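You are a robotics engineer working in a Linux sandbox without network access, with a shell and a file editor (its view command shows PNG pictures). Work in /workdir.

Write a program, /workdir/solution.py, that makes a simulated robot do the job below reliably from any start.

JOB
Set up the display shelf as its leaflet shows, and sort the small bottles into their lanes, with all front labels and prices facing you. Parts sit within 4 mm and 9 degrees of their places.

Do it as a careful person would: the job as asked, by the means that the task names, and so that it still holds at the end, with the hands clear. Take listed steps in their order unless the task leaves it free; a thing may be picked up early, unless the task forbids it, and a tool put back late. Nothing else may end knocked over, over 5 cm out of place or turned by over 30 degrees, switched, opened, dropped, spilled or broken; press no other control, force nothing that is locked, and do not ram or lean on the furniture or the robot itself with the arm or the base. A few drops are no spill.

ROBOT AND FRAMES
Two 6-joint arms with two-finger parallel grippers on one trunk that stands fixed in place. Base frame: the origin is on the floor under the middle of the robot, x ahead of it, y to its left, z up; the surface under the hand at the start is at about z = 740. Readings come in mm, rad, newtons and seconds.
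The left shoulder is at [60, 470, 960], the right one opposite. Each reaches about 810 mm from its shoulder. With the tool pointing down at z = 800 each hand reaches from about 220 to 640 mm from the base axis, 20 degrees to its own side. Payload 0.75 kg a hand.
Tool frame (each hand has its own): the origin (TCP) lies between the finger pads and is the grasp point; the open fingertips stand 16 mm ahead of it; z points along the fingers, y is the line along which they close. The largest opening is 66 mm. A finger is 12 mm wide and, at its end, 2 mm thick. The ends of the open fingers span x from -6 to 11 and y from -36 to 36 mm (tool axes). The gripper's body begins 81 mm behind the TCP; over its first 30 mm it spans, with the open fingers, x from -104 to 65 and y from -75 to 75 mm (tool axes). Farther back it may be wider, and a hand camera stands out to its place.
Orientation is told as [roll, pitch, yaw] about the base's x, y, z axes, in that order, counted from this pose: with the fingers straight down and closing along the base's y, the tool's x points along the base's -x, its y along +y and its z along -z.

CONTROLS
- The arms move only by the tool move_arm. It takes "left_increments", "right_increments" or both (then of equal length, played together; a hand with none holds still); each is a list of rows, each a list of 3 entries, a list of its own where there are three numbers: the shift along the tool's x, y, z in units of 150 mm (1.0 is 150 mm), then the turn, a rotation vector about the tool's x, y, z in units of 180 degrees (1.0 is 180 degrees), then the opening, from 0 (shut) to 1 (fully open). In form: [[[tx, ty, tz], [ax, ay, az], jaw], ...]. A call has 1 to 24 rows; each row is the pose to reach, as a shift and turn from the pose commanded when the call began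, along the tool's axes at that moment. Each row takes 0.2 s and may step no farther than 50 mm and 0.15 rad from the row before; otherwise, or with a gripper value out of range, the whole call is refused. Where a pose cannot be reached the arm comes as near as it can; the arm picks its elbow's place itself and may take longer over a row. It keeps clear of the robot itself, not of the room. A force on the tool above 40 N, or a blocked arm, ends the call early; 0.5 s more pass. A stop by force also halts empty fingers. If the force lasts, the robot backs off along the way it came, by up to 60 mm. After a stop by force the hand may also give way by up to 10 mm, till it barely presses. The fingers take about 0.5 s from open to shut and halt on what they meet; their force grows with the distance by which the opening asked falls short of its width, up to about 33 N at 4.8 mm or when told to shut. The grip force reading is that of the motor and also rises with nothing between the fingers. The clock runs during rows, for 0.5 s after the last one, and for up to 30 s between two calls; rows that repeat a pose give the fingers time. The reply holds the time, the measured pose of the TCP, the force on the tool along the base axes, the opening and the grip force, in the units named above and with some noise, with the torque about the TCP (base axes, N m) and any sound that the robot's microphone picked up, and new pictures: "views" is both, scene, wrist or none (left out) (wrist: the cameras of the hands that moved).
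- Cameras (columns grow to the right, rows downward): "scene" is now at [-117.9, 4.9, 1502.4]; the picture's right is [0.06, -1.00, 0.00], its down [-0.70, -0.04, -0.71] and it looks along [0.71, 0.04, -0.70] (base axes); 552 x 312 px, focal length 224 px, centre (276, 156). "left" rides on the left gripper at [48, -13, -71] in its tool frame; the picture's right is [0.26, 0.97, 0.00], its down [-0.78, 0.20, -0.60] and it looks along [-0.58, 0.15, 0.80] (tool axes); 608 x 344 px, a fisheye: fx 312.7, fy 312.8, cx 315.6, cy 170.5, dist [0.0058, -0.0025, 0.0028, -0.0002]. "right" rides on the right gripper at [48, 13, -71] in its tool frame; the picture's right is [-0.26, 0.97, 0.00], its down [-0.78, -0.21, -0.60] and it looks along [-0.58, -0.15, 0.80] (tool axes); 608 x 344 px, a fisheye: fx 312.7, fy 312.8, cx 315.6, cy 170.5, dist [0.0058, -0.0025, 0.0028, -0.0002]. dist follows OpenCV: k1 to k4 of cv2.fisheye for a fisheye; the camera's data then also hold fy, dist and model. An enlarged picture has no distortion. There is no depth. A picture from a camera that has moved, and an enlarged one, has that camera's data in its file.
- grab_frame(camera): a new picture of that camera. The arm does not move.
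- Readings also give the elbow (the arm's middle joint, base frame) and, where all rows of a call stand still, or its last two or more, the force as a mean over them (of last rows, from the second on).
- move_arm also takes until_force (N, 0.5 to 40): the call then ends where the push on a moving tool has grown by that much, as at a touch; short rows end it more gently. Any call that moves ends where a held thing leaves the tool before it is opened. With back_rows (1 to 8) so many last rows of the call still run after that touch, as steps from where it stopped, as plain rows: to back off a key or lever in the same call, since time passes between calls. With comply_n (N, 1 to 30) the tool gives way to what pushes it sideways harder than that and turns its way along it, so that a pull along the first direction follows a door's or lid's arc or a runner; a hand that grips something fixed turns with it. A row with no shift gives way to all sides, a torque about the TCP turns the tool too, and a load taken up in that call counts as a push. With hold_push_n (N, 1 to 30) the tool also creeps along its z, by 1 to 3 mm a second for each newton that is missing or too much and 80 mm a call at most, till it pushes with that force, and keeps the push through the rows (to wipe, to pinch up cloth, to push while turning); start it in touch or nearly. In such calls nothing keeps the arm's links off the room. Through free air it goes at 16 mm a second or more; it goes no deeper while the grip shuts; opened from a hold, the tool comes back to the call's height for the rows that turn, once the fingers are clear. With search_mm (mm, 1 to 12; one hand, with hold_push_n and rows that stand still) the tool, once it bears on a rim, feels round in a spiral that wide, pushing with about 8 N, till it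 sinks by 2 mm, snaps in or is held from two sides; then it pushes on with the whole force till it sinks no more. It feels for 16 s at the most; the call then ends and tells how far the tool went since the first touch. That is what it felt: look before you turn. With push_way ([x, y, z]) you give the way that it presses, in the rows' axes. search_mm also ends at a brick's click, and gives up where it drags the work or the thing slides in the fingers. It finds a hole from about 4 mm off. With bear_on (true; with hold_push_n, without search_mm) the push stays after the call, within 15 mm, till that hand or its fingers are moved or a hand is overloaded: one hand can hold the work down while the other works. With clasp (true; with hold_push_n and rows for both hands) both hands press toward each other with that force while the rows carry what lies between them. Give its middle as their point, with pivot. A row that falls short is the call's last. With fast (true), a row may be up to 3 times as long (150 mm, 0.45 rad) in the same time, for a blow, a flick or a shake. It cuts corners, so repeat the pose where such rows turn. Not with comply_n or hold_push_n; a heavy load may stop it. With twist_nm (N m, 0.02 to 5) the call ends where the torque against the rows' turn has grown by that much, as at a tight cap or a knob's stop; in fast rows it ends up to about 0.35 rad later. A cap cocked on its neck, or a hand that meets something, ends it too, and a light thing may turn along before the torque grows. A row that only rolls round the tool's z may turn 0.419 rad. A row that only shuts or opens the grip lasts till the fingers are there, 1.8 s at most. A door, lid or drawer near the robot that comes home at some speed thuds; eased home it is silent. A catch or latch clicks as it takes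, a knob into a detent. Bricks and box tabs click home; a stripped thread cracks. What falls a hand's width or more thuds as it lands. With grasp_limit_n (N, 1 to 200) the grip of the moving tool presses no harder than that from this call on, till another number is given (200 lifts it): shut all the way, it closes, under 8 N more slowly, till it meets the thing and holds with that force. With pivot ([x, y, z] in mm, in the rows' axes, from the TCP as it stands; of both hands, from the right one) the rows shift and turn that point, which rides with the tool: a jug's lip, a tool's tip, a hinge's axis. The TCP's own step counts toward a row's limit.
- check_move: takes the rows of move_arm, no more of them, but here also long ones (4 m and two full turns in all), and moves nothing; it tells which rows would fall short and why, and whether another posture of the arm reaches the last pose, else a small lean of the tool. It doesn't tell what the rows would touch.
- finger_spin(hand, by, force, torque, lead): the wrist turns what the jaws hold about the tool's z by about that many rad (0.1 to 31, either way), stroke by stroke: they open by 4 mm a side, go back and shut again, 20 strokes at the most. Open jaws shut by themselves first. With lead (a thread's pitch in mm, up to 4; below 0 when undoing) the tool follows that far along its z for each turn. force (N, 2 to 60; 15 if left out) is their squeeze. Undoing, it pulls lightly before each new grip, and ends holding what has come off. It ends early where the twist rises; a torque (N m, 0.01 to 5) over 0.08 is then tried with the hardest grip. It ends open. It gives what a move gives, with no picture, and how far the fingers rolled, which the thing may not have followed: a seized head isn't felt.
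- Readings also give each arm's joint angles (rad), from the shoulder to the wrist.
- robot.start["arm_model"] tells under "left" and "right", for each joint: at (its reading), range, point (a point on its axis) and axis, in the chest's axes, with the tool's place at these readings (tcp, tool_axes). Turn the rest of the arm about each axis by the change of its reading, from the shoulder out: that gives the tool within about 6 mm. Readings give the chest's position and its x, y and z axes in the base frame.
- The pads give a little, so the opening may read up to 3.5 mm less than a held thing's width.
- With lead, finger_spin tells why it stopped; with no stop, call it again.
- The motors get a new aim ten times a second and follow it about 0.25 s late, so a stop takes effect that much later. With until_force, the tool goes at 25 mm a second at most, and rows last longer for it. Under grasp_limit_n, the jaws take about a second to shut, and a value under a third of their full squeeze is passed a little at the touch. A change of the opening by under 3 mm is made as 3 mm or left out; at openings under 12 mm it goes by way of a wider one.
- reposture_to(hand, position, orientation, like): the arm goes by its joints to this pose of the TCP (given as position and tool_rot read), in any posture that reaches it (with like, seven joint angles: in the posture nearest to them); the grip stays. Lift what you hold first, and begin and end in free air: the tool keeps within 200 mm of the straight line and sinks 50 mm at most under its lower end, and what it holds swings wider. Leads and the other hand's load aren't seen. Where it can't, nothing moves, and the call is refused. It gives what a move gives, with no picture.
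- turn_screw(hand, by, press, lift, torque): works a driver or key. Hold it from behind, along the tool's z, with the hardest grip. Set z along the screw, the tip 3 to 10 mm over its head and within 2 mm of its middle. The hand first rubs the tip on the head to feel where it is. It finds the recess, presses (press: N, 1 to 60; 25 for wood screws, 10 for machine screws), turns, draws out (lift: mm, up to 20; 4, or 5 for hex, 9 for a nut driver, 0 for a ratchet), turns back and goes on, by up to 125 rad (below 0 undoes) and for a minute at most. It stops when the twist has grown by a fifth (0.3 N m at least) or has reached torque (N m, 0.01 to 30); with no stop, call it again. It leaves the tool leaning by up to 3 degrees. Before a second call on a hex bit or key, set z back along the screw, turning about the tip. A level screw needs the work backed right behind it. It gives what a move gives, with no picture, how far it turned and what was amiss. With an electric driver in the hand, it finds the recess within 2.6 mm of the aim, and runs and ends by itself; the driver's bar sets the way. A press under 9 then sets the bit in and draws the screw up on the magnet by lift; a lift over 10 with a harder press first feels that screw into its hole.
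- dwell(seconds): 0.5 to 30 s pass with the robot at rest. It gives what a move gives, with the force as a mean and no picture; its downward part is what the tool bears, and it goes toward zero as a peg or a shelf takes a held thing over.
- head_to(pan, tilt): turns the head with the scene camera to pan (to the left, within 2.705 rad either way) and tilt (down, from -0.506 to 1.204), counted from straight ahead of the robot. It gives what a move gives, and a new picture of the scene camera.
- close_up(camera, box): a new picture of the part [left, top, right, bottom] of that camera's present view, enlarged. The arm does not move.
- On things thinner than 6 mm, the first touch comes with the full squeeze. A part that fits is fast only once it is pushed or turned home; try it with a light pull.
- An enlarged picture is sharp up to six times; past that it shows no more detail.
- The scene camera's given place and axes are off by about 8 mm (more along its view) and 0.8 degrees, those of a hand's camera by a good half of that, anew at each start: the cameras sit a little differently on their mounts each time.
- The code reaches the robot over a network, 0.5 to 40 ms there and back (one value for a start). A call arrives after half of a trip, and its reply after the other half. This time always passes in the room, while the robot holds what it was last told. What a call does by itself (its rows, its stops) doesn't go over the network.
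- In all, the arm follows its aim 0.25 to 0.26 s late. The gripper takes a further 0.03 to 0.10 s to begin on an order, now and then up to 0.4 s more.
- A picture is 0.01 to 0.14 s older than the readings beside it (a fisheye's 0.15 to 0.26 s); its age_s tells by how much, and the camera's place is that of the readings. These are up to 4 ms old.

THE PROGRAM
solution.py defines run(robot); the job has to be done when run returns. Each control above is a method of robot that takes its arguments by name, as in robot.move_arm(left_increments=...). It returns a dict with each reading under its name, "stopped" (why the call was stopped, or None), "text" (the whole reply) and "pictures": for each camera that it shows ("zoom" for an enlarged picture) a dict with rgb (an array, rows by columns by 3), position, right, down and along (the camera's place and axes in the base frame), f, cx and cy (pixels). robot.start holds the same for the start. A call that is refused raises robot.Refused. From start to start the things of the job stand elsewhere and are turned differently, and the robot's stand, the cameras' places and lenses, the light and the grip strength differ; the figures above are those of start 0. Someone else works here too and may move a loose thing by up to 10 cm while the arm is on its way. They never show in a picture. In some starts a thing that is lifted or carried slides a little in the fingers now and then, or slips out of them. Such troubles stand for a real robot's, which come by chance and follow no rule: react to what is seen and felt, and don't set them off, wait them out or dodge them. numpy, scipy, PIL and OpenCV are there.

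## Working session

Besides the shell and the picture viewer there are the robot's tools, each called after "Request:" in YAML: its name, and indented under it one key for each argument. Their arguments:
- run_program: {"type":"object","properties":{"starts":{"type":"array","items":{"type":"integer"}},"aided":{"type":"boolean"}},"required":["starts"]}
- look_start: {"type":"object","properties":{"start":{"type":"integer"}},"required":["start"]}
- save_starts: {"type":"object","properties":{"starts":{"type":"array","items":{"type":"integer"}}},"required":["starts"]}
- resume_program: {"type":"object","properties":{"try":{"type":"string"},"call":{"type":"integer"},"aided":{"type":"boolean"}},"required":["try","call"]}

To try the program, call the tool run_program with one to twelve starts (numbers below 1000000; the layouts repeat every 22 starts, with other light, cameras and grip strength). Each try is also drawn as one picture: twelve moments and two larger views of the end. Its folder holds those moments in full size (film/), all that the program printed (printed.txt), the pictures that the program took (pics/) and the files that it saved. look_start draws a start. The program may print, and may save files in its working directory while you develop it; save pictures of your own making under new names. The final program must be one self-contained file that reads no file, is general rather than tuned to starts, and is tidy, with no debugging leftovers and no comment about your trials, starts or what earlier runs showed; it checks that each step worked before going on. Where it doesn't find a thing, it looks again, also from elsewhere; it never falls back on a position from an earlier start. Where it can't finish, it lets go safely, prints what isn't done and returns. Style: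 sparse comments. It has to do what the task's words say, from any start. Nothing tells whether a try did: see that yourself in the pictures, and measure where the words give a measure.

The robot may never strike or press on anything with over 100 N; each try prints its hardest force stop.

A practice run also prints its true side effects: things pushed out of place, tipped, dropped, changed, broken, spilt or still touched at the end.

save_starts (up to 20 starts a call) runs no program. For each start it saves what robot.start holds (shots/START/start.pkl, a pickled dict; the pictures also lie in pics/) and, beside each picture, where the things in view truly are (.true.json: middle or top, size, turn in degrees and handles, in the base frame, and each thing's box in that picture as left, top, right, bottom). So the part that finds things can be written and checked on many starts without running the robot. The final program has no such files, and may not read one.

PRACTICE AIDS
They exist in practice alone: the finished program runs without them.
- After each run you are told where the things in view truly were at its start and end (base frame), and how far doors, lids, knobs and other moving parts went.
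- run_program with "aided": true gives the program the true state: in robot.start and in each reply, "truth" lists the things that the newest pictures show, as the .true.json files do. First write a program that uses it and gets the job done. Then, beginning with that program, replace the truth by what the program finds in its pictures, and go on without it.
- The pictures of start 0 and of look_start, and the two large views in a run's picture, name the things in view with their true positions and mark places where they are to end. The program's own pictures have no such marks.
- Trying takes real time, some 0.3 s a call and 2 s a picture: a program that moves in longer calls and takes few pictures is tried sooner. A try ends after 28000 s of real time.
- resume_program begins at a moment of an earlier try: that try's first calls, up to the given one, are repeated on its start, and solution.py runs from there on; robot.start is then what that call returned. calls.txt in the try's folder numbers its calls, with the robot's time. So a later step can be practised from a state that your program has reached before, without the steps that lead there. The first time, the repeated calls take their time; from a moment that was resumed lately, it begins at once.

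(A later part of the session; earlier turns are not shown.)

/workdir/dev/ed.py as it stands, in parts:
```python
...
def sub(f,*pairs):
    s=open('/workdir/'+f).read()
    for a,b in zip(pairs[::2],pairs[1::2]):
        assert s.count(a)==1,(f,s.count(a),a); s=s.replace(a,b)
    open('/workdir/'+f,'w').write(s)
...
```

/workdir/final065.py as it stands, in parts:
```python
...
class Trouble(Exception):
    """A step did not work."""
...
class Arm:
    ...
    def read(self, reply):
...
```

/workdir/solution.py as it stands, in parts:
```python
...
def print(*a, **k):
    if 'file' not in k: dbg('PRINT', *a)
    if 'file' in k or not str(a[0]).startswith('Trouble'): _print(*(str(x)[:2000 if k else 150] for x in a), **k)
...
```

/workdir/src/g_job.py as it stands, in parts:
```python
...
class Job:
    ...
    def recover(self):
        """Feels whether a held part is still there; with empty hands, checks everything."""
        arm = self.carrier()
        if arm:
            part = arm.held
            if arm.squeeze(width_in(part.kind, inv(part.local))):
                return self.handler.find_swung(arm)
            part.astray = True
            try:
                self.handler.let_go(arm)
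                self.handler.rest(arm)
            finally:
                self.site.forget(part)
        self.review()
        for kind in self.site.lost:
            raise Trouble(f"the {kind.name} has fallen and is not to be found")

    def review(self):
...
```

View /workdir/m.png

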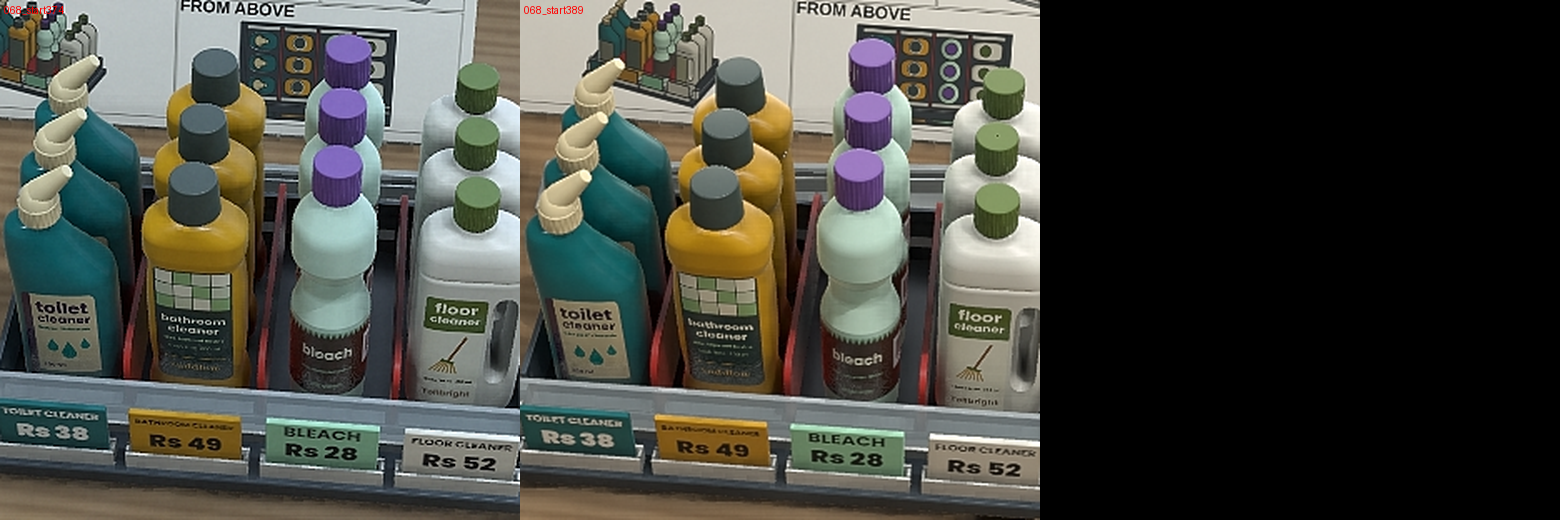

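```bash
cd /workdir; python3 - <<'EOF'
import sys; sys.path.insert(0,'dev')
from ed import sub
sub('src/g_job.py',
'''        for kind in self.site.lost:
            raise Trouble(f"the {kind.name} has fallen and is not to be found")
''','''        if self.site.lost:
            raise Trouble(f"the {next(iter(self.site.lost)).name} has fallen and is not to be found")
''')
EOF
./build.sh; awk 'length>120' solution.py; python3 -c "import ast;ast.parse(open('solution.py').read())"; diff final065.py solution.py; grep -nE "open\(|pickle|dbg|truth" solution.py; cp solution.py final069.py; cp -r src src069
```

```text
2467 solution.py
1635a1636,1648
>     def turns_round(self, part):
>         """Turns an oblong bottle's estimate half round if its edges and colours both fit better so; tells if it did."""
>         shot, before, fits = self.scene_shot(part), self.belief.save(), []
>         half = pose(*part.kind.cap) @ about("z", np.pi) @ pose(*-part.kind.cap)
>         for turn in (np.eye(4), half):
>             part.move(turn)
>             fits.append((self.fit(shot, [part], 0.3) or 0, -colour_misfit(part.shape, *self.surface(shot, part))))
>             self.belief.restore(before)
>         better = (np.subtract(fits[1], fits[0]) > (0, 0.06)).all()
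>         if better:
>             part.move(half)
>         return better
> 
1648a1662,1663
>         if upset:
>             self.find_bottles(view, 0.76)
1651c1666
<         self.find_bottles(view)
---
>         self.find_bottles(view, 0.66, 0.56)
1754c1769,1770
<     def find_bottles(self, view):
---
>     def find_bottles(self, view, *shares):
>         """Adds the standing bottles that fit with these shares of their edges, and a tray under each new group."""
1757c1773
<         for least in (0.66, 0.56):
---
>         for least in shares:
1785,1786c1801,1803
<             found = detect(view, shape, rests, 200)
<             places += [(kind, T) for _, T in found if not inside_any(self.parts, shape, T)][:10]
---
>             found = [at for at in detect(view, shape, rests, 200) if not inside_any(self.parts, shape, at[1])]
>             found.sort(key=lambda at: -at[0] * self.likelihood(view, kind, at[1]))
>             places += [(kind, T) for _, T in found[:12]]
1788a1806,1812
>     def likelihood(self, view, kind, T):
>         """A place counts less before known bodies, still less behind them, and far from where the part was lost."""
>         points = apply(inv(view.camera.T) @ T, kind.shape.skin[::7])
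>         depth, _, owner = view.cast(view.pixels(points), self.bodies(view.camera))
>         away = norm(T[:2, 3] - self.lost.get(kind, T[:2, 3]))
>         return (1 - 0.4 * np.mean((owner >= 0) * (1 + (depth < points[:, 2])))) * np.exp(-away / 700)
> 
1801c1825
<         return len(self.surface(view, part)[0]) < 0.25 * len(view.surface([(part.shape, part.T)])[0])
---
>         return len(self.surface(view, part)[0]) < 0.4 * len(view.surface([(part.shape, part.T)])[0])
2114c2138
<         """Brings a held part over a seat; tells whether it stayed as it was in the fingers."""
---
>         """Brings a held part over a seat; tells whether it still sits in the fingers as was thought."""
2124c2148
<                 return True
---
>                 return part.kind.flat or part.kind.round or not self.site.turns_round(part)
2384,2385c2408,2409
<         for kind in self.site.lost:
<             raise Trouble(f"the {kind.name} has fallen and is not to be found")
---
>         if self.site.lost:
>             raise Trouble(f"the {next(iter(self.site.lost)).name} has fallen and is not to be found")
```

Request:
run_program:
  starts: [393,394,395,396,397,398,399,400,401,402]

```text
start 393: the program ran to its end; ended at 1376 s after 1137 calls; force stops 0; side effects: none; picture: runs/069_start393/film.png
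truly, at the start (base frame, mm): lane divider middle [320.0, 366.0, 775.0], turned -103.0 degrees; lane divider middle [353.0, 359.0, 775.0], turned -103.0 degrees; lane divider middle [386.0, 351.0, 775.0], turned -103.0 degrees; front guard middle [644.0, 63.0, 768.0], turned -90.0 degrees; toilet cleaner ticket middle [424.0, -296.0, 771.0], turned -90.0 degrees; bathroom cleaner ticket middle [376.0, -200.0, 771.0], turned -90.0 degrees; bleach ticket middle [376.0, -296.0, 771.0], turned -90.0 degrees; floor cleaner ticket middle [424.0, -200.0, 771.0], turned -90.0 degrees; small bleach bottle middle [523.0, 486.0, 837.0], turned 55.0 degrees; small toilet cleaner bottle middle [530.0, 400.0, 829.0], turned -77.0 degrees; small floor cleaner bottle middle [537.0, 311.0, 829.0], turned 87.0 degrees; small bathroom cleaner bottle middle [601.0, 492.0, 829.0], turned -99.0 degrees; small toilet cleaner bottle middle [608.0, 403.0, 829.0], turned 110.0 degrees; small bleach bottle middle [615.0, 317.0, 837.0], turned -155.0 degrees; small bathroom cleaner bottle middle [516.0, -172.0, 829.0], turned 96.0 degrees; small floor cleaner bottle middle [516.0, -260.0, 829.0], turned -100.0 degrees
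truly, at the end (base frame, mm): lane divider middle [496.0, 143.0, 783.0], turned 0.0 degrees; lane divider middle [495.0, 65.0, 783.0], turned 0.0 degrees; lane divider middle [495.0, -13.0, 783.0], turned 0.0 degrees; front guard middle [408.0, 66.0, 776.0], turned -90.0 degrees; toilet cleaner ticket middle [383.0, 182.0, 779.0], turned -90.0 degrees; bathroom cleaner ticket middle [383.0, 105.0, 779.0], turned -90.0 degrees; bleach ticket middle [384.0, 26.0, 779.0], turned -90.0 degrees; floor cleaner ticket middle [383.0, -52.0, 779.0], turned -90.0 degrees; small bleach bottle middle [495.0, 25.0, 849.0], turned -89.0 degrees; small toilet cleaner bottle middle [541.0, 183.0, 841.0], turned -88.0 degrees; small floor cleaner bottle middle [447.0, -53.0, 842.0], turned -88.0 degrees; small bathroom cleaner bottle middle [541.0, 104.0, 841.0], turned -90.0 degrees; small toilet cleaner bottle middle [495.0, 182.0, 841.0], turned -89.0 degrees; small bleach bottle middle [543.0, 24.0, 849.0], turned -90.0 degrees; small bathroom cleaner bottle middle [447.0, 105.0, 841.0], turned -91.0 degrees; small floor cleaner bottle middle [542.0, -51.0, 842.0], turned -90.0 degrees
Trouble: the left arm stopped: stopped in row 8 (left hand): the held thing left the tool; the commanded pose is now the measured one.
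The display is set up.

start 394: the program ran to its end; ended at 1401 s after 1157 calls; force stops 0; side effects: none; picture: runs/069_start394/film.png
truly, at the start (base frame, mm): lane divider middle [316.0, 384.0, 775.0], turned -103.0 degrees; lane divider middle [349.0, 376.0, 775.0], turned -103.0 degrees; lane divider middle [382.0, 368.0, 775.0], turned -103.0 degrees; front guard middle [625.0, 84.0, 768.0], turned -90.0 degrees; toilet cleaner ticket middle [343.0, -303.0, 771.0], turned -117.0 degrees; bathroom cleaner ticket middle [345.0, -196.0, 771.0], turned -117.0 degrees; bleach ticket middle [300.0, -281.0, 771.0], turned -117.0 degrees; floor cleaner ticket middle [387.0, -218.0, 771.0], turned -117.0 degrees; small bleach bottle middle [517.0, 512.0, 837.0], turned 56.0 degrees; small toilet cleaner bottle middle [526.0, 426.0, 829.0], turned -76.0 degrees; small floor cleaner bottle middle [536.0, 337.0, 829.0], turned 88.0 degrees; small bathroom cleaner bottle middle [594.0, 521.0, 829.0], turned -98.0 degrees; small toilet cleaner bottle middle [604.0, 432.0, 829.0], turned 111.0 degrees; small bleach bottle middle [614.0, 346.0, 837.0], turned -154.0 degrees; small bathroom cleaner bottle middle [531.0, -189.0, 829.0], turned 93.0 degrees; small floor cleaner bottle middle [526.0, -276.0, 829.0], turned -103.0 degrees
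truly, at the end (base frame, mm): lane divider middle [495.0, 143.0, 783.0], turned 0.0 degrees; lane divider middle [495.0, 65.0, 783.0], turned 0.0 degrees; lane divider middle [496.0, -13.0, 783.0], turned -180.0 degrees; front guard middle [408.0, 66.0, 776.0], turned -90.0 degrees; toilet cleaner ticket middle [383.0, 182.0, 779.0], turned -90.0 degrees; bathroom cleaner ticket middle [383.0, 105.0, 779.0], turned -90.0 degrees; bleach ticket middle [383.0, 26.0, 779.0], turned -90.0 degrees; floor cleaner ticket middle [383.0, -51.0, 779.0], turned -90.0 degrees; small bleach bottle middle [544.0, 25.0, 849.0], turned -88.0 degrees; small toilet cleaner bottle middle [542.0, 182.0, 841.0], turned -87.0 degrees; small floor cleaner bottle middle [446.0, -52.0, 842.0], turned -89.0 degrees; small bathroom cleaner bottle middle [541.0, 104.0, 841.0], turned -90.0 degrees; small toilet cleaner bottle middle [494.0, 182.0, 841.0], turned -89.0 degrees; small bleach bottle middle [495.0, 25.0, 849.0], turned -91.0 degrees; small bathroom cleaner bottle middle [447.0, 103.0, 841.0], turned -91.0 degrees; small floor cleaner bottle middle [545.0, -52.0, 842.0], turned -90.0 degrees
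Trouble: the right arm stopped: stopped in row 8 (right hand): the held thing left the tool; the commanded pose is now the measured one.
The display is set up.

start 395: the program ran to its end; ended at 1394 s after 1154 calls; force stops 0; side effects: none; picture: runs/069_start395/film.png
truly, at the start (base frame, mm): lane divider middle [376.0, 331.0, 775.0], turned -96.0 degrees; lane divider middle [410.0, 327.0, 775.0], turned -96.0 degrees; lane divider middle [443.0, 324.0, 775.0], turned -96.0 degrees; front guard middle [635.0, 15.0, 768.0], turned -87.0 degrees; toilet cleaner ticket middle [355.0, -322.0, 771.0], turned -101.0 degrees; bathroom cleaner ticket middle [325.0, -219.0, 771.0], turned -101.0 degrees; bleach ticket middle [307.0, -313.0, 771.0], turned -101.0 degrees; floor cleaner ticket middle [373.0, -228.0, 771.0], turned -101.0 degrees; small bleach bottle middle [547.0, 441.0, 837.0], turned 50.0 degrees; small toilet cleaner bottle middle [547.0, 354.0, 829.0], turned -82.0 degrees; small floor cleaner bottle middle [547.0, 265.0, 829.0], turned 82.0 degrees; small bathroom cleaner bottle middle [625.0, 441.0, 829.0], turned -104.0 degrees; small toilet cleaner bottle middle [626.0, 352.0, 829.0], turned 105.0 degrees; small bleach bottle middle [625.0, 265.0, 837.0], turned -160.0 degrees; small bathroom cleaner bottle middle [526.0, -230.0, 829.0], turned 97.0 degrees; small floor cleaner bottle middle [528.0, -318.0, 829.0], turned -99.0 degrees
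truly, at the end (base frame, mm): lane divider middle [495.0, 93.0, 783.0], turned 180.0 degrees; lane divider middle [495.0, -63.0, 783.0], turned 0.0 degrees; lane divider middle [496.0, 15.0, 783.0], turned -180.0 degrees; front guard middle [408.0, 16.0, 776.0], turned -90.0 degrees; toilet cleaner ticket middle [383.0, 131.0, 779.0], turned -90.0 degrees; bathroom cleaner ticket middle [383.0, 55.0, 779.0], turned -90.0 degrees; bleach ticket middle [383.0, -24.0, 779.0], turned -90.0 degrees; floor cleaner ticket middle [383.0, -101.0, 779.0], turned -90.0 degrees; small bleach bottle middle [544.0, -22.0, 849.0], turned -90.0 degrees; small toilet cleaner bottle middle [543.0, 133.0, 841.0], turned -87.0 degrees; small floor cleaner bottle middle [446.0, -102.0, 842.0], turned -90.0 degrees; small bathroom cleaner bottle middle [495.0, 55.0, 841.0], turned -90.0 degrees; small toilet cleaner bottle middle [494.0, 131.0, 841.0], turned -89.0 degrees; small bleach bottle middle [448.0, -24.0, 849.0], turned -91.0 degrees; small bathroom cleaner bottle middle [447.0, 55.0, 841.0], turned -91.0 degrees; small floor cleaner bottle middle [544.0, -102.0, 842.0], turned -90.0 degrees
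The display is set up.

start 396: the program ran to its end; ended at 1421 s after 1196 calls; force stops 0; side effects: none; picture: runs/069_start396/film.png
truly, at the start (base frame, mm): lane divider middle [298.0, 275.0, 775.0], turned -107.0 degrees; lane divider middle [330.0, 265.0, 775.0], turned -107.0 degrees; lane divider middle [363.0, 255.0, 775.0], turned -107.0 degrees; front guard middle [679.0, 76.0, 768.0], turned -88.0 degrees; toilet cleaner ticket middle [436.0, -294.0, 771.0], turned -96.0 degrees; bathroom cleaner ticket middle [399.0, -193.0, 771.0], turned -96.0 degrees; bleach ticket middle [389.0, -288.0, 771.0], turned -96.0 degrees; floor cleaner ticket middle [447.0, -198.0, 771.0], turned -96.0 degrees; small bleach bottle middle [573.0, 516.0, 837.0], turned 53.0 degrees; small toilet cleaner bottle middle [578.0, 429.0, 829.0], turned -79.0 degrees; small floor cleaner bottle middle [582.0, 340.0, 829.0], turned 85.0 degrees; small bathroom cleaner bottle middle [651.0, 520.0, 829.0], turned -101.0 degrees; small toilet cleaner bottle middle [656.0, 431.0, 829.0], turned 108.0 degrees; small bleach bottle middle [660.0, 344.0, 837.0], turned -157.0 degrees; small bathroom cleaner bottle middle [567.0, -182.0, 829.0], turned 95.0 degrees; small floor cleaner bottle middle [565.0, -270.0, 829.0], turned -101.0 degrees
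truly, at the end (base frame, mm): lane divider middle [545.0, 143.0, 783.0], turned -180.0 degrees; lane divider middle [545.0, 65.0, 783.0], turned -180.0 degrees; lane divider middle [545.0, -13.0, 783.0], turned 0.0 degrees; front guard middle [458.0, 66.0, 776.0], turned -90.0 degrees; toilet cleaner ticket middle [433.0, 181.0, 779.0], turned -90.0 degrees; bathroom cleaner ticket middle [433.0, 105.0, 779.0], turned -90.0 degrees; bleach ticket middle [434.0, 27.0, 779.0], turned -90.0 degrees; floor cleaner ticket middle [433.0, -53.0, 779.0], turned -90.0 degrees; small bleach bottle middle [545.0, 26.0, 849.0], turned -90.0 degrees; small toilet cleaner bottle middle [592.0, 182.0, 841.0], turned -88.0 degrees; small floor cleaner bottle middle [497.0, -51.0, 842.0], turned -88.0 degrees; small bathroom cleaner bottle middle [591.0, 104.0, 841.0], turned -90.0 degrees; small toilet cleaner bottle middle [545.0, 182.0, 841.0], turned -87.0 degrees; small bleach bottle middle [592.0, 25.0, 849.0], turned -89.0 degrees; small bathroom cleaner bottle middle [497.0, 104.0, 841.0], turned -90.0 degrees; small floor cleaner bottle middle [595.0, -53.0, 842.0], turned -90.0 degrees
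Trouble: the left arm stopped: stopped in row 8 (left hand): the held thing left the tool; the commanded pose is now the measured one.
The display is set up.

start 397: the program ran to its end; ended at 1427 s after 1184 calls; force stops 0; side effects: none; picture: runs/069_start397/film.png
truly, at the start (base frame, mm): lane divider middle [266.0, 258.0, 775.0], turned -91.0 degrees; lane divider middle [300.0, 258.0, 775.0], turned -91.0 degrees; lane divider middle [334.0, 257.0, 775.0], turned -91.0 degrees; front guard middle [644.0, 61.0, 768.0], turned -94.0 degrees; toilet cleaner ticket middle [410.0, -286.0, 771.0], turned -104.0 degrees; bathroom cleaner ticket middle [386.0, -181.0, 771.0], turned -104.0 degrees; bleach ticket middle [363.0, -274.0, 771.0], turned -104.0 degrees; floor cleaner ticket middle [433.0, -192.0, 771.0], turned -104.0 degrees; small bleach bottle middle [524.0, 525.0, 837.0], turned 49.0 degrees; small toilet cleaner bottle middle [523.0, 438.0, 829.0], turned -83.0 degrees; small floor cleaner bottle middle [523.0, 349.0, 829.0], turned 81.0 degrees; small bathroom cleaner bottle middle [602.0, 524.0, 829.0], turned -105.0 degrees; small toilet cleaner bottle middle [602.0, 435.0, 829.0], turned 104.0 degrees; small bleach bottle middle [601.0, 348.0, 837.0], turned -161.0 degrees; small bathroom cleaner bottle middle [547.0, -195.0, 829.0], turned 97.0 degrees; small floor cleaner bottle middle [548.0, -283.0, 829.0], turned -99.0 degrees
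truly, at the end (base frame, mm): lane divider middle [496.0, 143.0, 783.0], turned 0.0 degrees; lane divider middle [496.0, 65.0, 783.0], turned -180.0 degrees; lane divider middle [495.0, -13.0, 783.0], turned 0.0 degrees; front guard middle [408.0, 64.0, 776.0], turned -90.0 degrees; toilet cleaner ticket middle [383.0, 182.0, 779.0], turned -90.0 degrees; bathroom cleaner ticket middle [383.0, 105.0, 779.0], turned -90.0 degrees; bleach ticket middle [383.0, 27.0, 779.0], turned -90.0 degrees; floor cleaner ticket middle [383.0, -51.0, 779.0], turned -90.0 degrees; small bleach bottle middle [493.0, 26.0, 849.0], turned -90.0 degrees; small toilet cleaner bottle middle [542.0, 182.0, 841.0], turned -87.0 degrees; small floor cleaner bottle middle [446.0, -51.0, 842.0], turned -87.0 degrees; small bathroom cleaner bottle middle [494.0, 104.0, 841.0], turned -90.0 degrees; small toilet cleaner bottle middle [494.0, 182.0, 841.0], turned -89.0 degrees; small bleach bottle middle [543.0, 28.0, 849.0], turned -90.0 degrees; small bathroom cleaner bottle middle [447.0, 104.0, 841.0], turned -91.0 degrees; small floor cleaner bottle middle [544.0, -52.0, 842.0], turned -90.0 degrees
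Trouble: the right arm stopped: stopped in row 7 (right hand): the held thing left the tool; the commanded pose is now the measured one.
The display is set up.

start 398: the program ran to its end; ended at 1472 s after 1205 calls; force stops 0; side effects: none; picture: runs/069_start398/film.png
truly, at the start (base frame, mm): lane divider middle [338.0, 462.0, 775.0], turned -89.0 degrees; lane divider middle [372.0, 462.0, 775.0], turned -89.0 degrees; lane divider middle [406.0, 463.0, 775.0], turned -89.0 degrees; front guard middle [637.0, 179.0, 768.0], turned -89.0 degrees; toilet cleaner ticket middle [383.0, -162.0, 771.0], turned -66.0 degrees; bathroom cleaner ticket middle [300.0, -95.0, 771.0], turned -66.0 degrees; bleach ticket middle [339.0, -182.0, 771.0], turned -66.0 degrees; floor cleaner ticket middle [343.0, -75.0, 771.0], turned -66.0 degrees; small bleach bottle middle [539.0, 603.0, 837.0], turned 43.0 degrees; small toilet cleaner bottle middle [529.0, 517.0, 829.0], turned -89.0 degrees; small floor cleaner bottle middle [518.0, 428.0, 829.0], turned 75.0 degrees; small toilet cleaner bottle middle [606.0, 505.0, 829.0], turned 98.0 degrees; small bleach bottle middle [596.0, 419.0, 837.0], turned -167.0 degrees; small bathroom cleaner bottle middle [546.0, -84.0, 829.0], turned 102.0 degrees; small floor cleaner bottle middle [554.0, -172.0, 829.0], turned -94.0 degrees; small toilet cleaner bottle middle [563.0, -261.0, 829.0], turned 84.0 degrees
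truly, at the end (base frame, mm): lane divider middle [496.0, 243.0, 783.0], turned 0.0 degrees; lane divider middle [496.0, 164.0, 783.0], turned 0.0 degrees; lane divider middle [496.0, 87.0, 783.0], turned 180.0 degrees; front guard middle [408.0, 164.0, 776.0], turned -90.0 degrees; toilet cleaner ticket middle [383.0, 281.0, 779.0], turned -90.0 degrees; bathroom cleaner ticket middle [383.0, 204.0, 779.0], turned -89.0 degrees; bleach ticket middle [383.0, 126.0, 779.0], turned -90.0 degrees; floor cleaner ticket middle [383.0, 48.0, 779.0], turned -90.0 degrees; small bleach bottle middle [495.0, 125.0, 849.0], turned -88.0 degrees; small toilet cleaner bottle middle [542.0, 283.0, 841.0], turned -86.0 degrees; small floor cleaner bottle middle [495.0, 48.0, 842.0], turned -88.0 degrees; small bathroom cleaner bottle middle [542.0, 202.0, 841.0], turned -90.0 degrees; small toilet cleaner bottle middle [494.0, 281.0, 841.0], turned -90.0 degrees; small bleach bottle middle [544.0, 126.0, 849.0], turned -92.0 degrees; small bathroom cleaner bottle middle [496.0, 204.0, 841.0], turned -90.0 degrees; small floor cleaner bottle middle [544.0, 47.0, 842.0], turned -91.0 degrees
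The display is set up.

start 399: the program ran to its end; ended at 1364 s after 1090 calls; force stops 0; side effects: none; picture: runs/069_start399/film.png
truly, at the start (base frame, mm): lane divider middle [336.0, 259.0, 775.0], turned -92.0 degrees; lane divider middle [370.0, 258.0, 775.0], turned -92.0 degrees; lane divider middle [404.0, 256.0, 775.0], turned -92.0 degrees; front guard middle [637.0, -8.0, 768.0], turned -93.0 degrees; toilet cleaner ticket middle [349.0, -389.0, 771.0], turned -105.0 degrees; bathroom cleaner ticket middle [328.0, -284.0, 771.0], turned -105.0 degrees; bleach ticket middle [303.0, -377.0, 771.0], turned -105.0 degrees; floor cleaner ticket middle [374.0, -297.0, 771.0], turned -105.0 degrees; small bleach bottle middle [520.0, 421.0, 837.0], turned 53.0 degrees; small toilet cleaner bottle middle [523.0, 335.0, 829.0], turned -79.0 degrees; small floor cleaner bottle middle [527.0, 245.0, 829.0], turned 85.0 degrees; small bathroom cleaner bottle middle [598.0, 425.0, 829.0], turned -101.0 degrees; small toilet cleaner bottle middle [602.0, 336.0, 829.0], turned 108.0 degrees; small bleach bottle middle [605.0, 249.0, 837.0], turned -157.0 degrees; small bathroom cleaner bottle middle [532.0, -282.0, 829.0], turned 96.0 degrees; small floor cleaner bottle middle [532.0, -370.0, 829.0], turned -100.0 degrees
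truly, at the end (base frame, mm): lane divider middle [496.0, -113.0, 783.0], turned 180.0 degrees; lane divider middle [496.0, 43.0, 783.0], turned -180.0 degrees; lane divider middle [495.0, -35.0, 783.0], turned 0.0 degrees; front guard middle [408.0, -35.0, 776.0], turned -90.0 degrees; toilet cleaner ticket middle [383.0, 82.0, 779.0], turned -90.0 degrees; bathroom cleaner ticket middle [383.0, 5.0, 779.0], turned -90.0 degrees; bleach ticket middle [383.0, -73.0, 779.0], turned -90.0 degrees; floor cleaner ticket middle [383.0, -151.0, 779.0], turned -90.0 degrees; small bleach bottle middle [496.0, -75.0, 849.0], turned -90.0 degrees; small toilet cleaner bottle middle [542.0, 84.0, 841.0], turned -87.0 degrees; small floor cleaner bottle middle [447.0, -151.0, 842.0], turned -89.0 degrees; small bathroom cleaner bottle middle [494.0, 2.0, 841.0], turned -90.0 degrees; small toilet cleaner bottle middle [493.0, 81.0, 841.0], turned -90.0 degrees; small bleach bottle middle [447.0, -74.0, 849.0], turned -90.0 degrees; small bathroom cleaner bottle middle [449.0, 3.0, 841.0], turned -91.0 degrees; small floor cleaner bottle middle [543.0, -150.0, 842.0], turned -90.0 degrees
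The display is set up.

start 400: the program ran to its end; ended at 1384 s after 1181 calls; force stops 0; side effects: none; picture: runs/069_start400/film.png
truly, at the start (base frame, mm): lane divider middle [359.0, 380.0, 775.0], turned -93.0 degrees; lane divider middle [393.0, 378.0, 775.0], turned -93.0 degrees; lane divider middle [427.0, 377.0, 775.0], turned -93.0 degrees; front guard middle [642.0, 86.0, 768.0], turned -84.0 degrees; toilet cleaner ticket middle [386.0, -266.0, 771.0], turned -75.0 degrees; bathroom cleaner ticket middle [315.0, -185.0, 771.0], turned -75.0 degrees; bleach ticket middle [340.0, -278.0, 771.0], turned -75.0 degrees; floor cleaner ticket middle [361.0, -173.0, 771.0], turned -75.0 degrees; small bleach bottle middle [537.0, 521.0, 837.0], turned 49.0 degrees; small toilet cleaner bottle middle [535.0, 434.0, 829.0], turned -83.0 degrees; small floor cleaner bottle middle [534.0, 345.0, 829.0], turned 81.0 degrees; small bathroom cleaner bottle middle [615.0, 520.0, 829.0], turned -105.0 degrees; small toilet cleaner bottle middle [614.0, 430.0, 829.0], turned 104.0 degrees; small bleach bottle middle [612.0, 344.0, 837.0], turned -161.0 degrees; small bathroom cleaner bottle middle [540.0, -192.0, 829.0], turned 98.0 degrees; small floor cleaner bottle middle [543.0, -279.0, 829.0], turned -98.0 degrees
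truly, at the end (base frame, mm): lane divider middle [496.0, -13.0, 783.0], turned 0.0 degrees; lane divider middle [494.0, 143.0, 783.0], turned 180.0 degrees; lane divider middle [496.0, 65.0, 783.0], turned 180.0 degrees; front guard middle [408.0, 65.0, 776.0], turned -90.0 degrees; toilet cleaner ticket middle [383.0, 181.0, 779.0], turned -90.0 degrees; bathroom cleaner ticket middle [383.0, 104.0, 779.0], turned -91.0 degrees; bleach ticket middle [383.0, 27.0, 779.0], turned -90.0 degrees; floor cleaner ticket middle [383.0, -51.0, 779.0], turned -90.0 degrees; small bleach bottle middle [544.0, 25.0, 849.0], turned -89.0 degrees; small toilet cleaner bottle middle [542.0, 182.0, 841.0], turned -86.0 degrees; small floor cleaner bottle middle [446.0, -50.0, 842.0], turned -88.0 degrees; small bathroom cleaner bottle middle [496.0, 105.0, 841.0], turned -91.0 degrees; small toilet cleaner bottle middle [493.0, 183.0, 841.0], turned -89.0 degrees; small bleach bottle middle [495.0, 25.0, 849.0], turned -91.0 degrees; small bathroom cleaner bottle middle [448.0, 103.0, 841.0], turned -91.0 degrees; small floor cleaner bottle middle [544.0, -51.0, 842.0], turned -89.0 degrees
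The display is set up.

start 401: the program ran to its end; ended at 1391 s after 1151 calls; force stops 0; side effects: none; picture: runs/069_start401/film.png
truly, at the start (base frame, mm): lane divider middle [262.0, 341.0, 775.0], turned -87.0 degrees; lane divider middle [296.0, 342.0, 775.0], turned -87.0 degrees; lane divider middle [330.0, 344.0, 775.0], turned -87.0 degrees; front guard middle [643.0, 139.0, 768.0], turned -95.0 degrees; toilet cleaner ticket middle [397.0, -203.0, 771.0], turned -57.0 degrees; bathroom cleaner ticket middle [304.0, -148.0, 771.0], turned -57.0 degrees; bleach ticket middle [356.0, -229.0, 771.0], turned -57.0 degrees; floor cleaner ticket middle [345.0, -122.0, 771.0], turned -57.0 degrees; small bleach bottle middle [541.0, 573.0, 837.0], turned 42.0 degrees; small toilet cleaner bottle middle [529.0, 487.0, 829.0], turned -90.0 degrees; small floor cleaner bottle middle [517.0, 399.0, 829.0], turned 74.0 degrees; small bathroom cleaner bottle middle [619.0, 562.0, 829.0], turned -112.0 degrees; small toilet cleaner bottle middle [606.0, 474.0, 829.0], turned 97.0 degrees; small bleach bottle middle [594.0, 388.0, 837.0], turned -168.0 degrees; small bathroom cleaner bottle middle [527.0, -129.0, 829.0], turned 98.0 degrees; small floor cleaner bottle middle [530.0, -217.0, 829.0], turned -98.0 degrees
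truly, at the end (base frame, mm): lane divider middle [496.0, 193.0, 783.0], turned 0.0 degrees; lane divider middle [495.0, 115.0, 783.0], turned -180.0 degrees; lane divider middle [496.0, 37.0, 783.0], turned -180.0 degrees; front guard middle [408.0, 115.0, 776.0], turned -90.0 degrees; toilet cleaner ticket middle [383.0, 232.0, 779.0], turned -89.0 degrees; bathroom cleaner ticket middle [383.0, 154.0, 779.0], turned -90.0 degrees; bleach ticket middle [383.0, 77.0, 779.0], turned -90.0 degrees; floor cleaner ticket middle [384.0, -1.0, 779.0], turned -90.0 degrees; small bleach bottle middle [543.0, 76.0, 849.0], turned -89.0 degrees; small toilet cleaner bottle middle [541.0, 234.0, 841.0], turned -86.0 degrees; small floor cleaner bottle middle [447.0, -3.0, 842.0], turned -91.0 degrees; small bathroom cleaner bottle middle [544.0, 154.0, 841.0], turned -91.0 degrees; small toilet cleaner bottle middle [494.0, 232.0, 841.0], turned -89.0 degrees; small bleach bottle middle [494.0, 76.0, 849.0], turned -90.0 degrees; small bathroom cleaner bottle middle [447.0, 154.0, 841.0], turned -90.0 degrees; small floor cleaner bottle middle [544.0, -1.0, 842.0], turned -89.0 degrees
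The display is set up.

start 402: the program ran to its end; ended at 1284 s after 1050 calls; force stops 0; side effects: none; picture: runs/069_start402/film.png
truly, at the start (base frame, mm): lane divider middle [341.0, 450.0, 775.0], turned -127.0 degrees; lane divider middle [368.0, 429.0, 775.0], turned -127.0 degrees; lane divider middle [396.0, 409.0, 775.0], turned -127.0 degrees; front guard middle [647.0, 117.0, 768.0], turned -90.0 degrees; toilet cleaner ticket middle [319.0, -239.0, 771.0], turned -121.0 degrees; bathroom cleaner ticket middle [327.0, -132.0, 771.0], turned -121.0 degrees; bleach ticket middle [278.0, -215.0, 771.0], turned -121.0 degrees; floor cleaner ticket middle [368.0, -157.0, 771.0], turned -121.0 degrees; small bleach bottle middle [527.0, 532.0, 837.0], turned 49.0 degrees; small toilet cleaner bottle middle [526.0, 446.0, 829.0], turned -83.0 degrees; small floor cleaner bottle middle [525.0, 356.0, 829.0], turned 81.0 degrees; small bathroom cleaner bottle middle [605.0, 531.0, 829.0], turned -105.0 degrees; small toilet cleaner bottle middle [605.0, 442.0, 829.0], turned 104.0 degrees; small bleach bottle middle [603.0, 355.0, 837.0], turned -161.0 degrees; small bathroom cleaner bottle middle [522.0, -142.0, 829.0], turned 107.0 degrees; small floor cleaner bottle middle [539.0, -228.0, 829.0], turned -89.0 degrees
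truly, at the end (base frame, mm): lane divider middle [496.0, 193.0, 783.0], turned 0.0 degrees; lane divider middle [496.0, 115.0, 783.0], turned 0.0 degrees; lane divider middle [496.0, 37.0, 783.0], turned 0.0 degrees; front guard middle [408.0, 114.0, 776.0], turned -90.0 degrees; toilet cleaner ticket middle [383.0, 232.0, 779.0], turned -90.0 degrees; bathroom cleaner ticket middle [383.0, 154.0, 779.0], turned -90.0 degrees; bleach ticket middle [383.0, 76.0, 779.0], turned -90.0 degrees; floor cleaner ticket middle [383.0, -2.0, 779.0], turned -90.0 degrees; small bleach bottle middle [543.0, 77.0, 849.0], turned -90.0 degrees; small toilet cleaner bottle middle [543.0, 232.0, 841.0], turned -88.0 degrees; small floor cleaner bottle middle [447.0, -2.0, 842.0], turned -90.0 degrees; small bathroom cleaner bottle middle [542.0, 153.0, 841.0], turned -90.0 degrees; small toilet cleaner bottle middle [495.0, 230.0, 841.0], turned -90.0 degrees; small bleach bottle middle [494.0, 76.0, 849.0], turned -92.0 degrees; small bathroom cleaner bottle middle [448.0, 153.0, 841.0], turned -91.0 degrees; small floor cleaner bottle middle [544.0, -2.0, 842.0], turned -89.0 degrees
The display is set up.
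```

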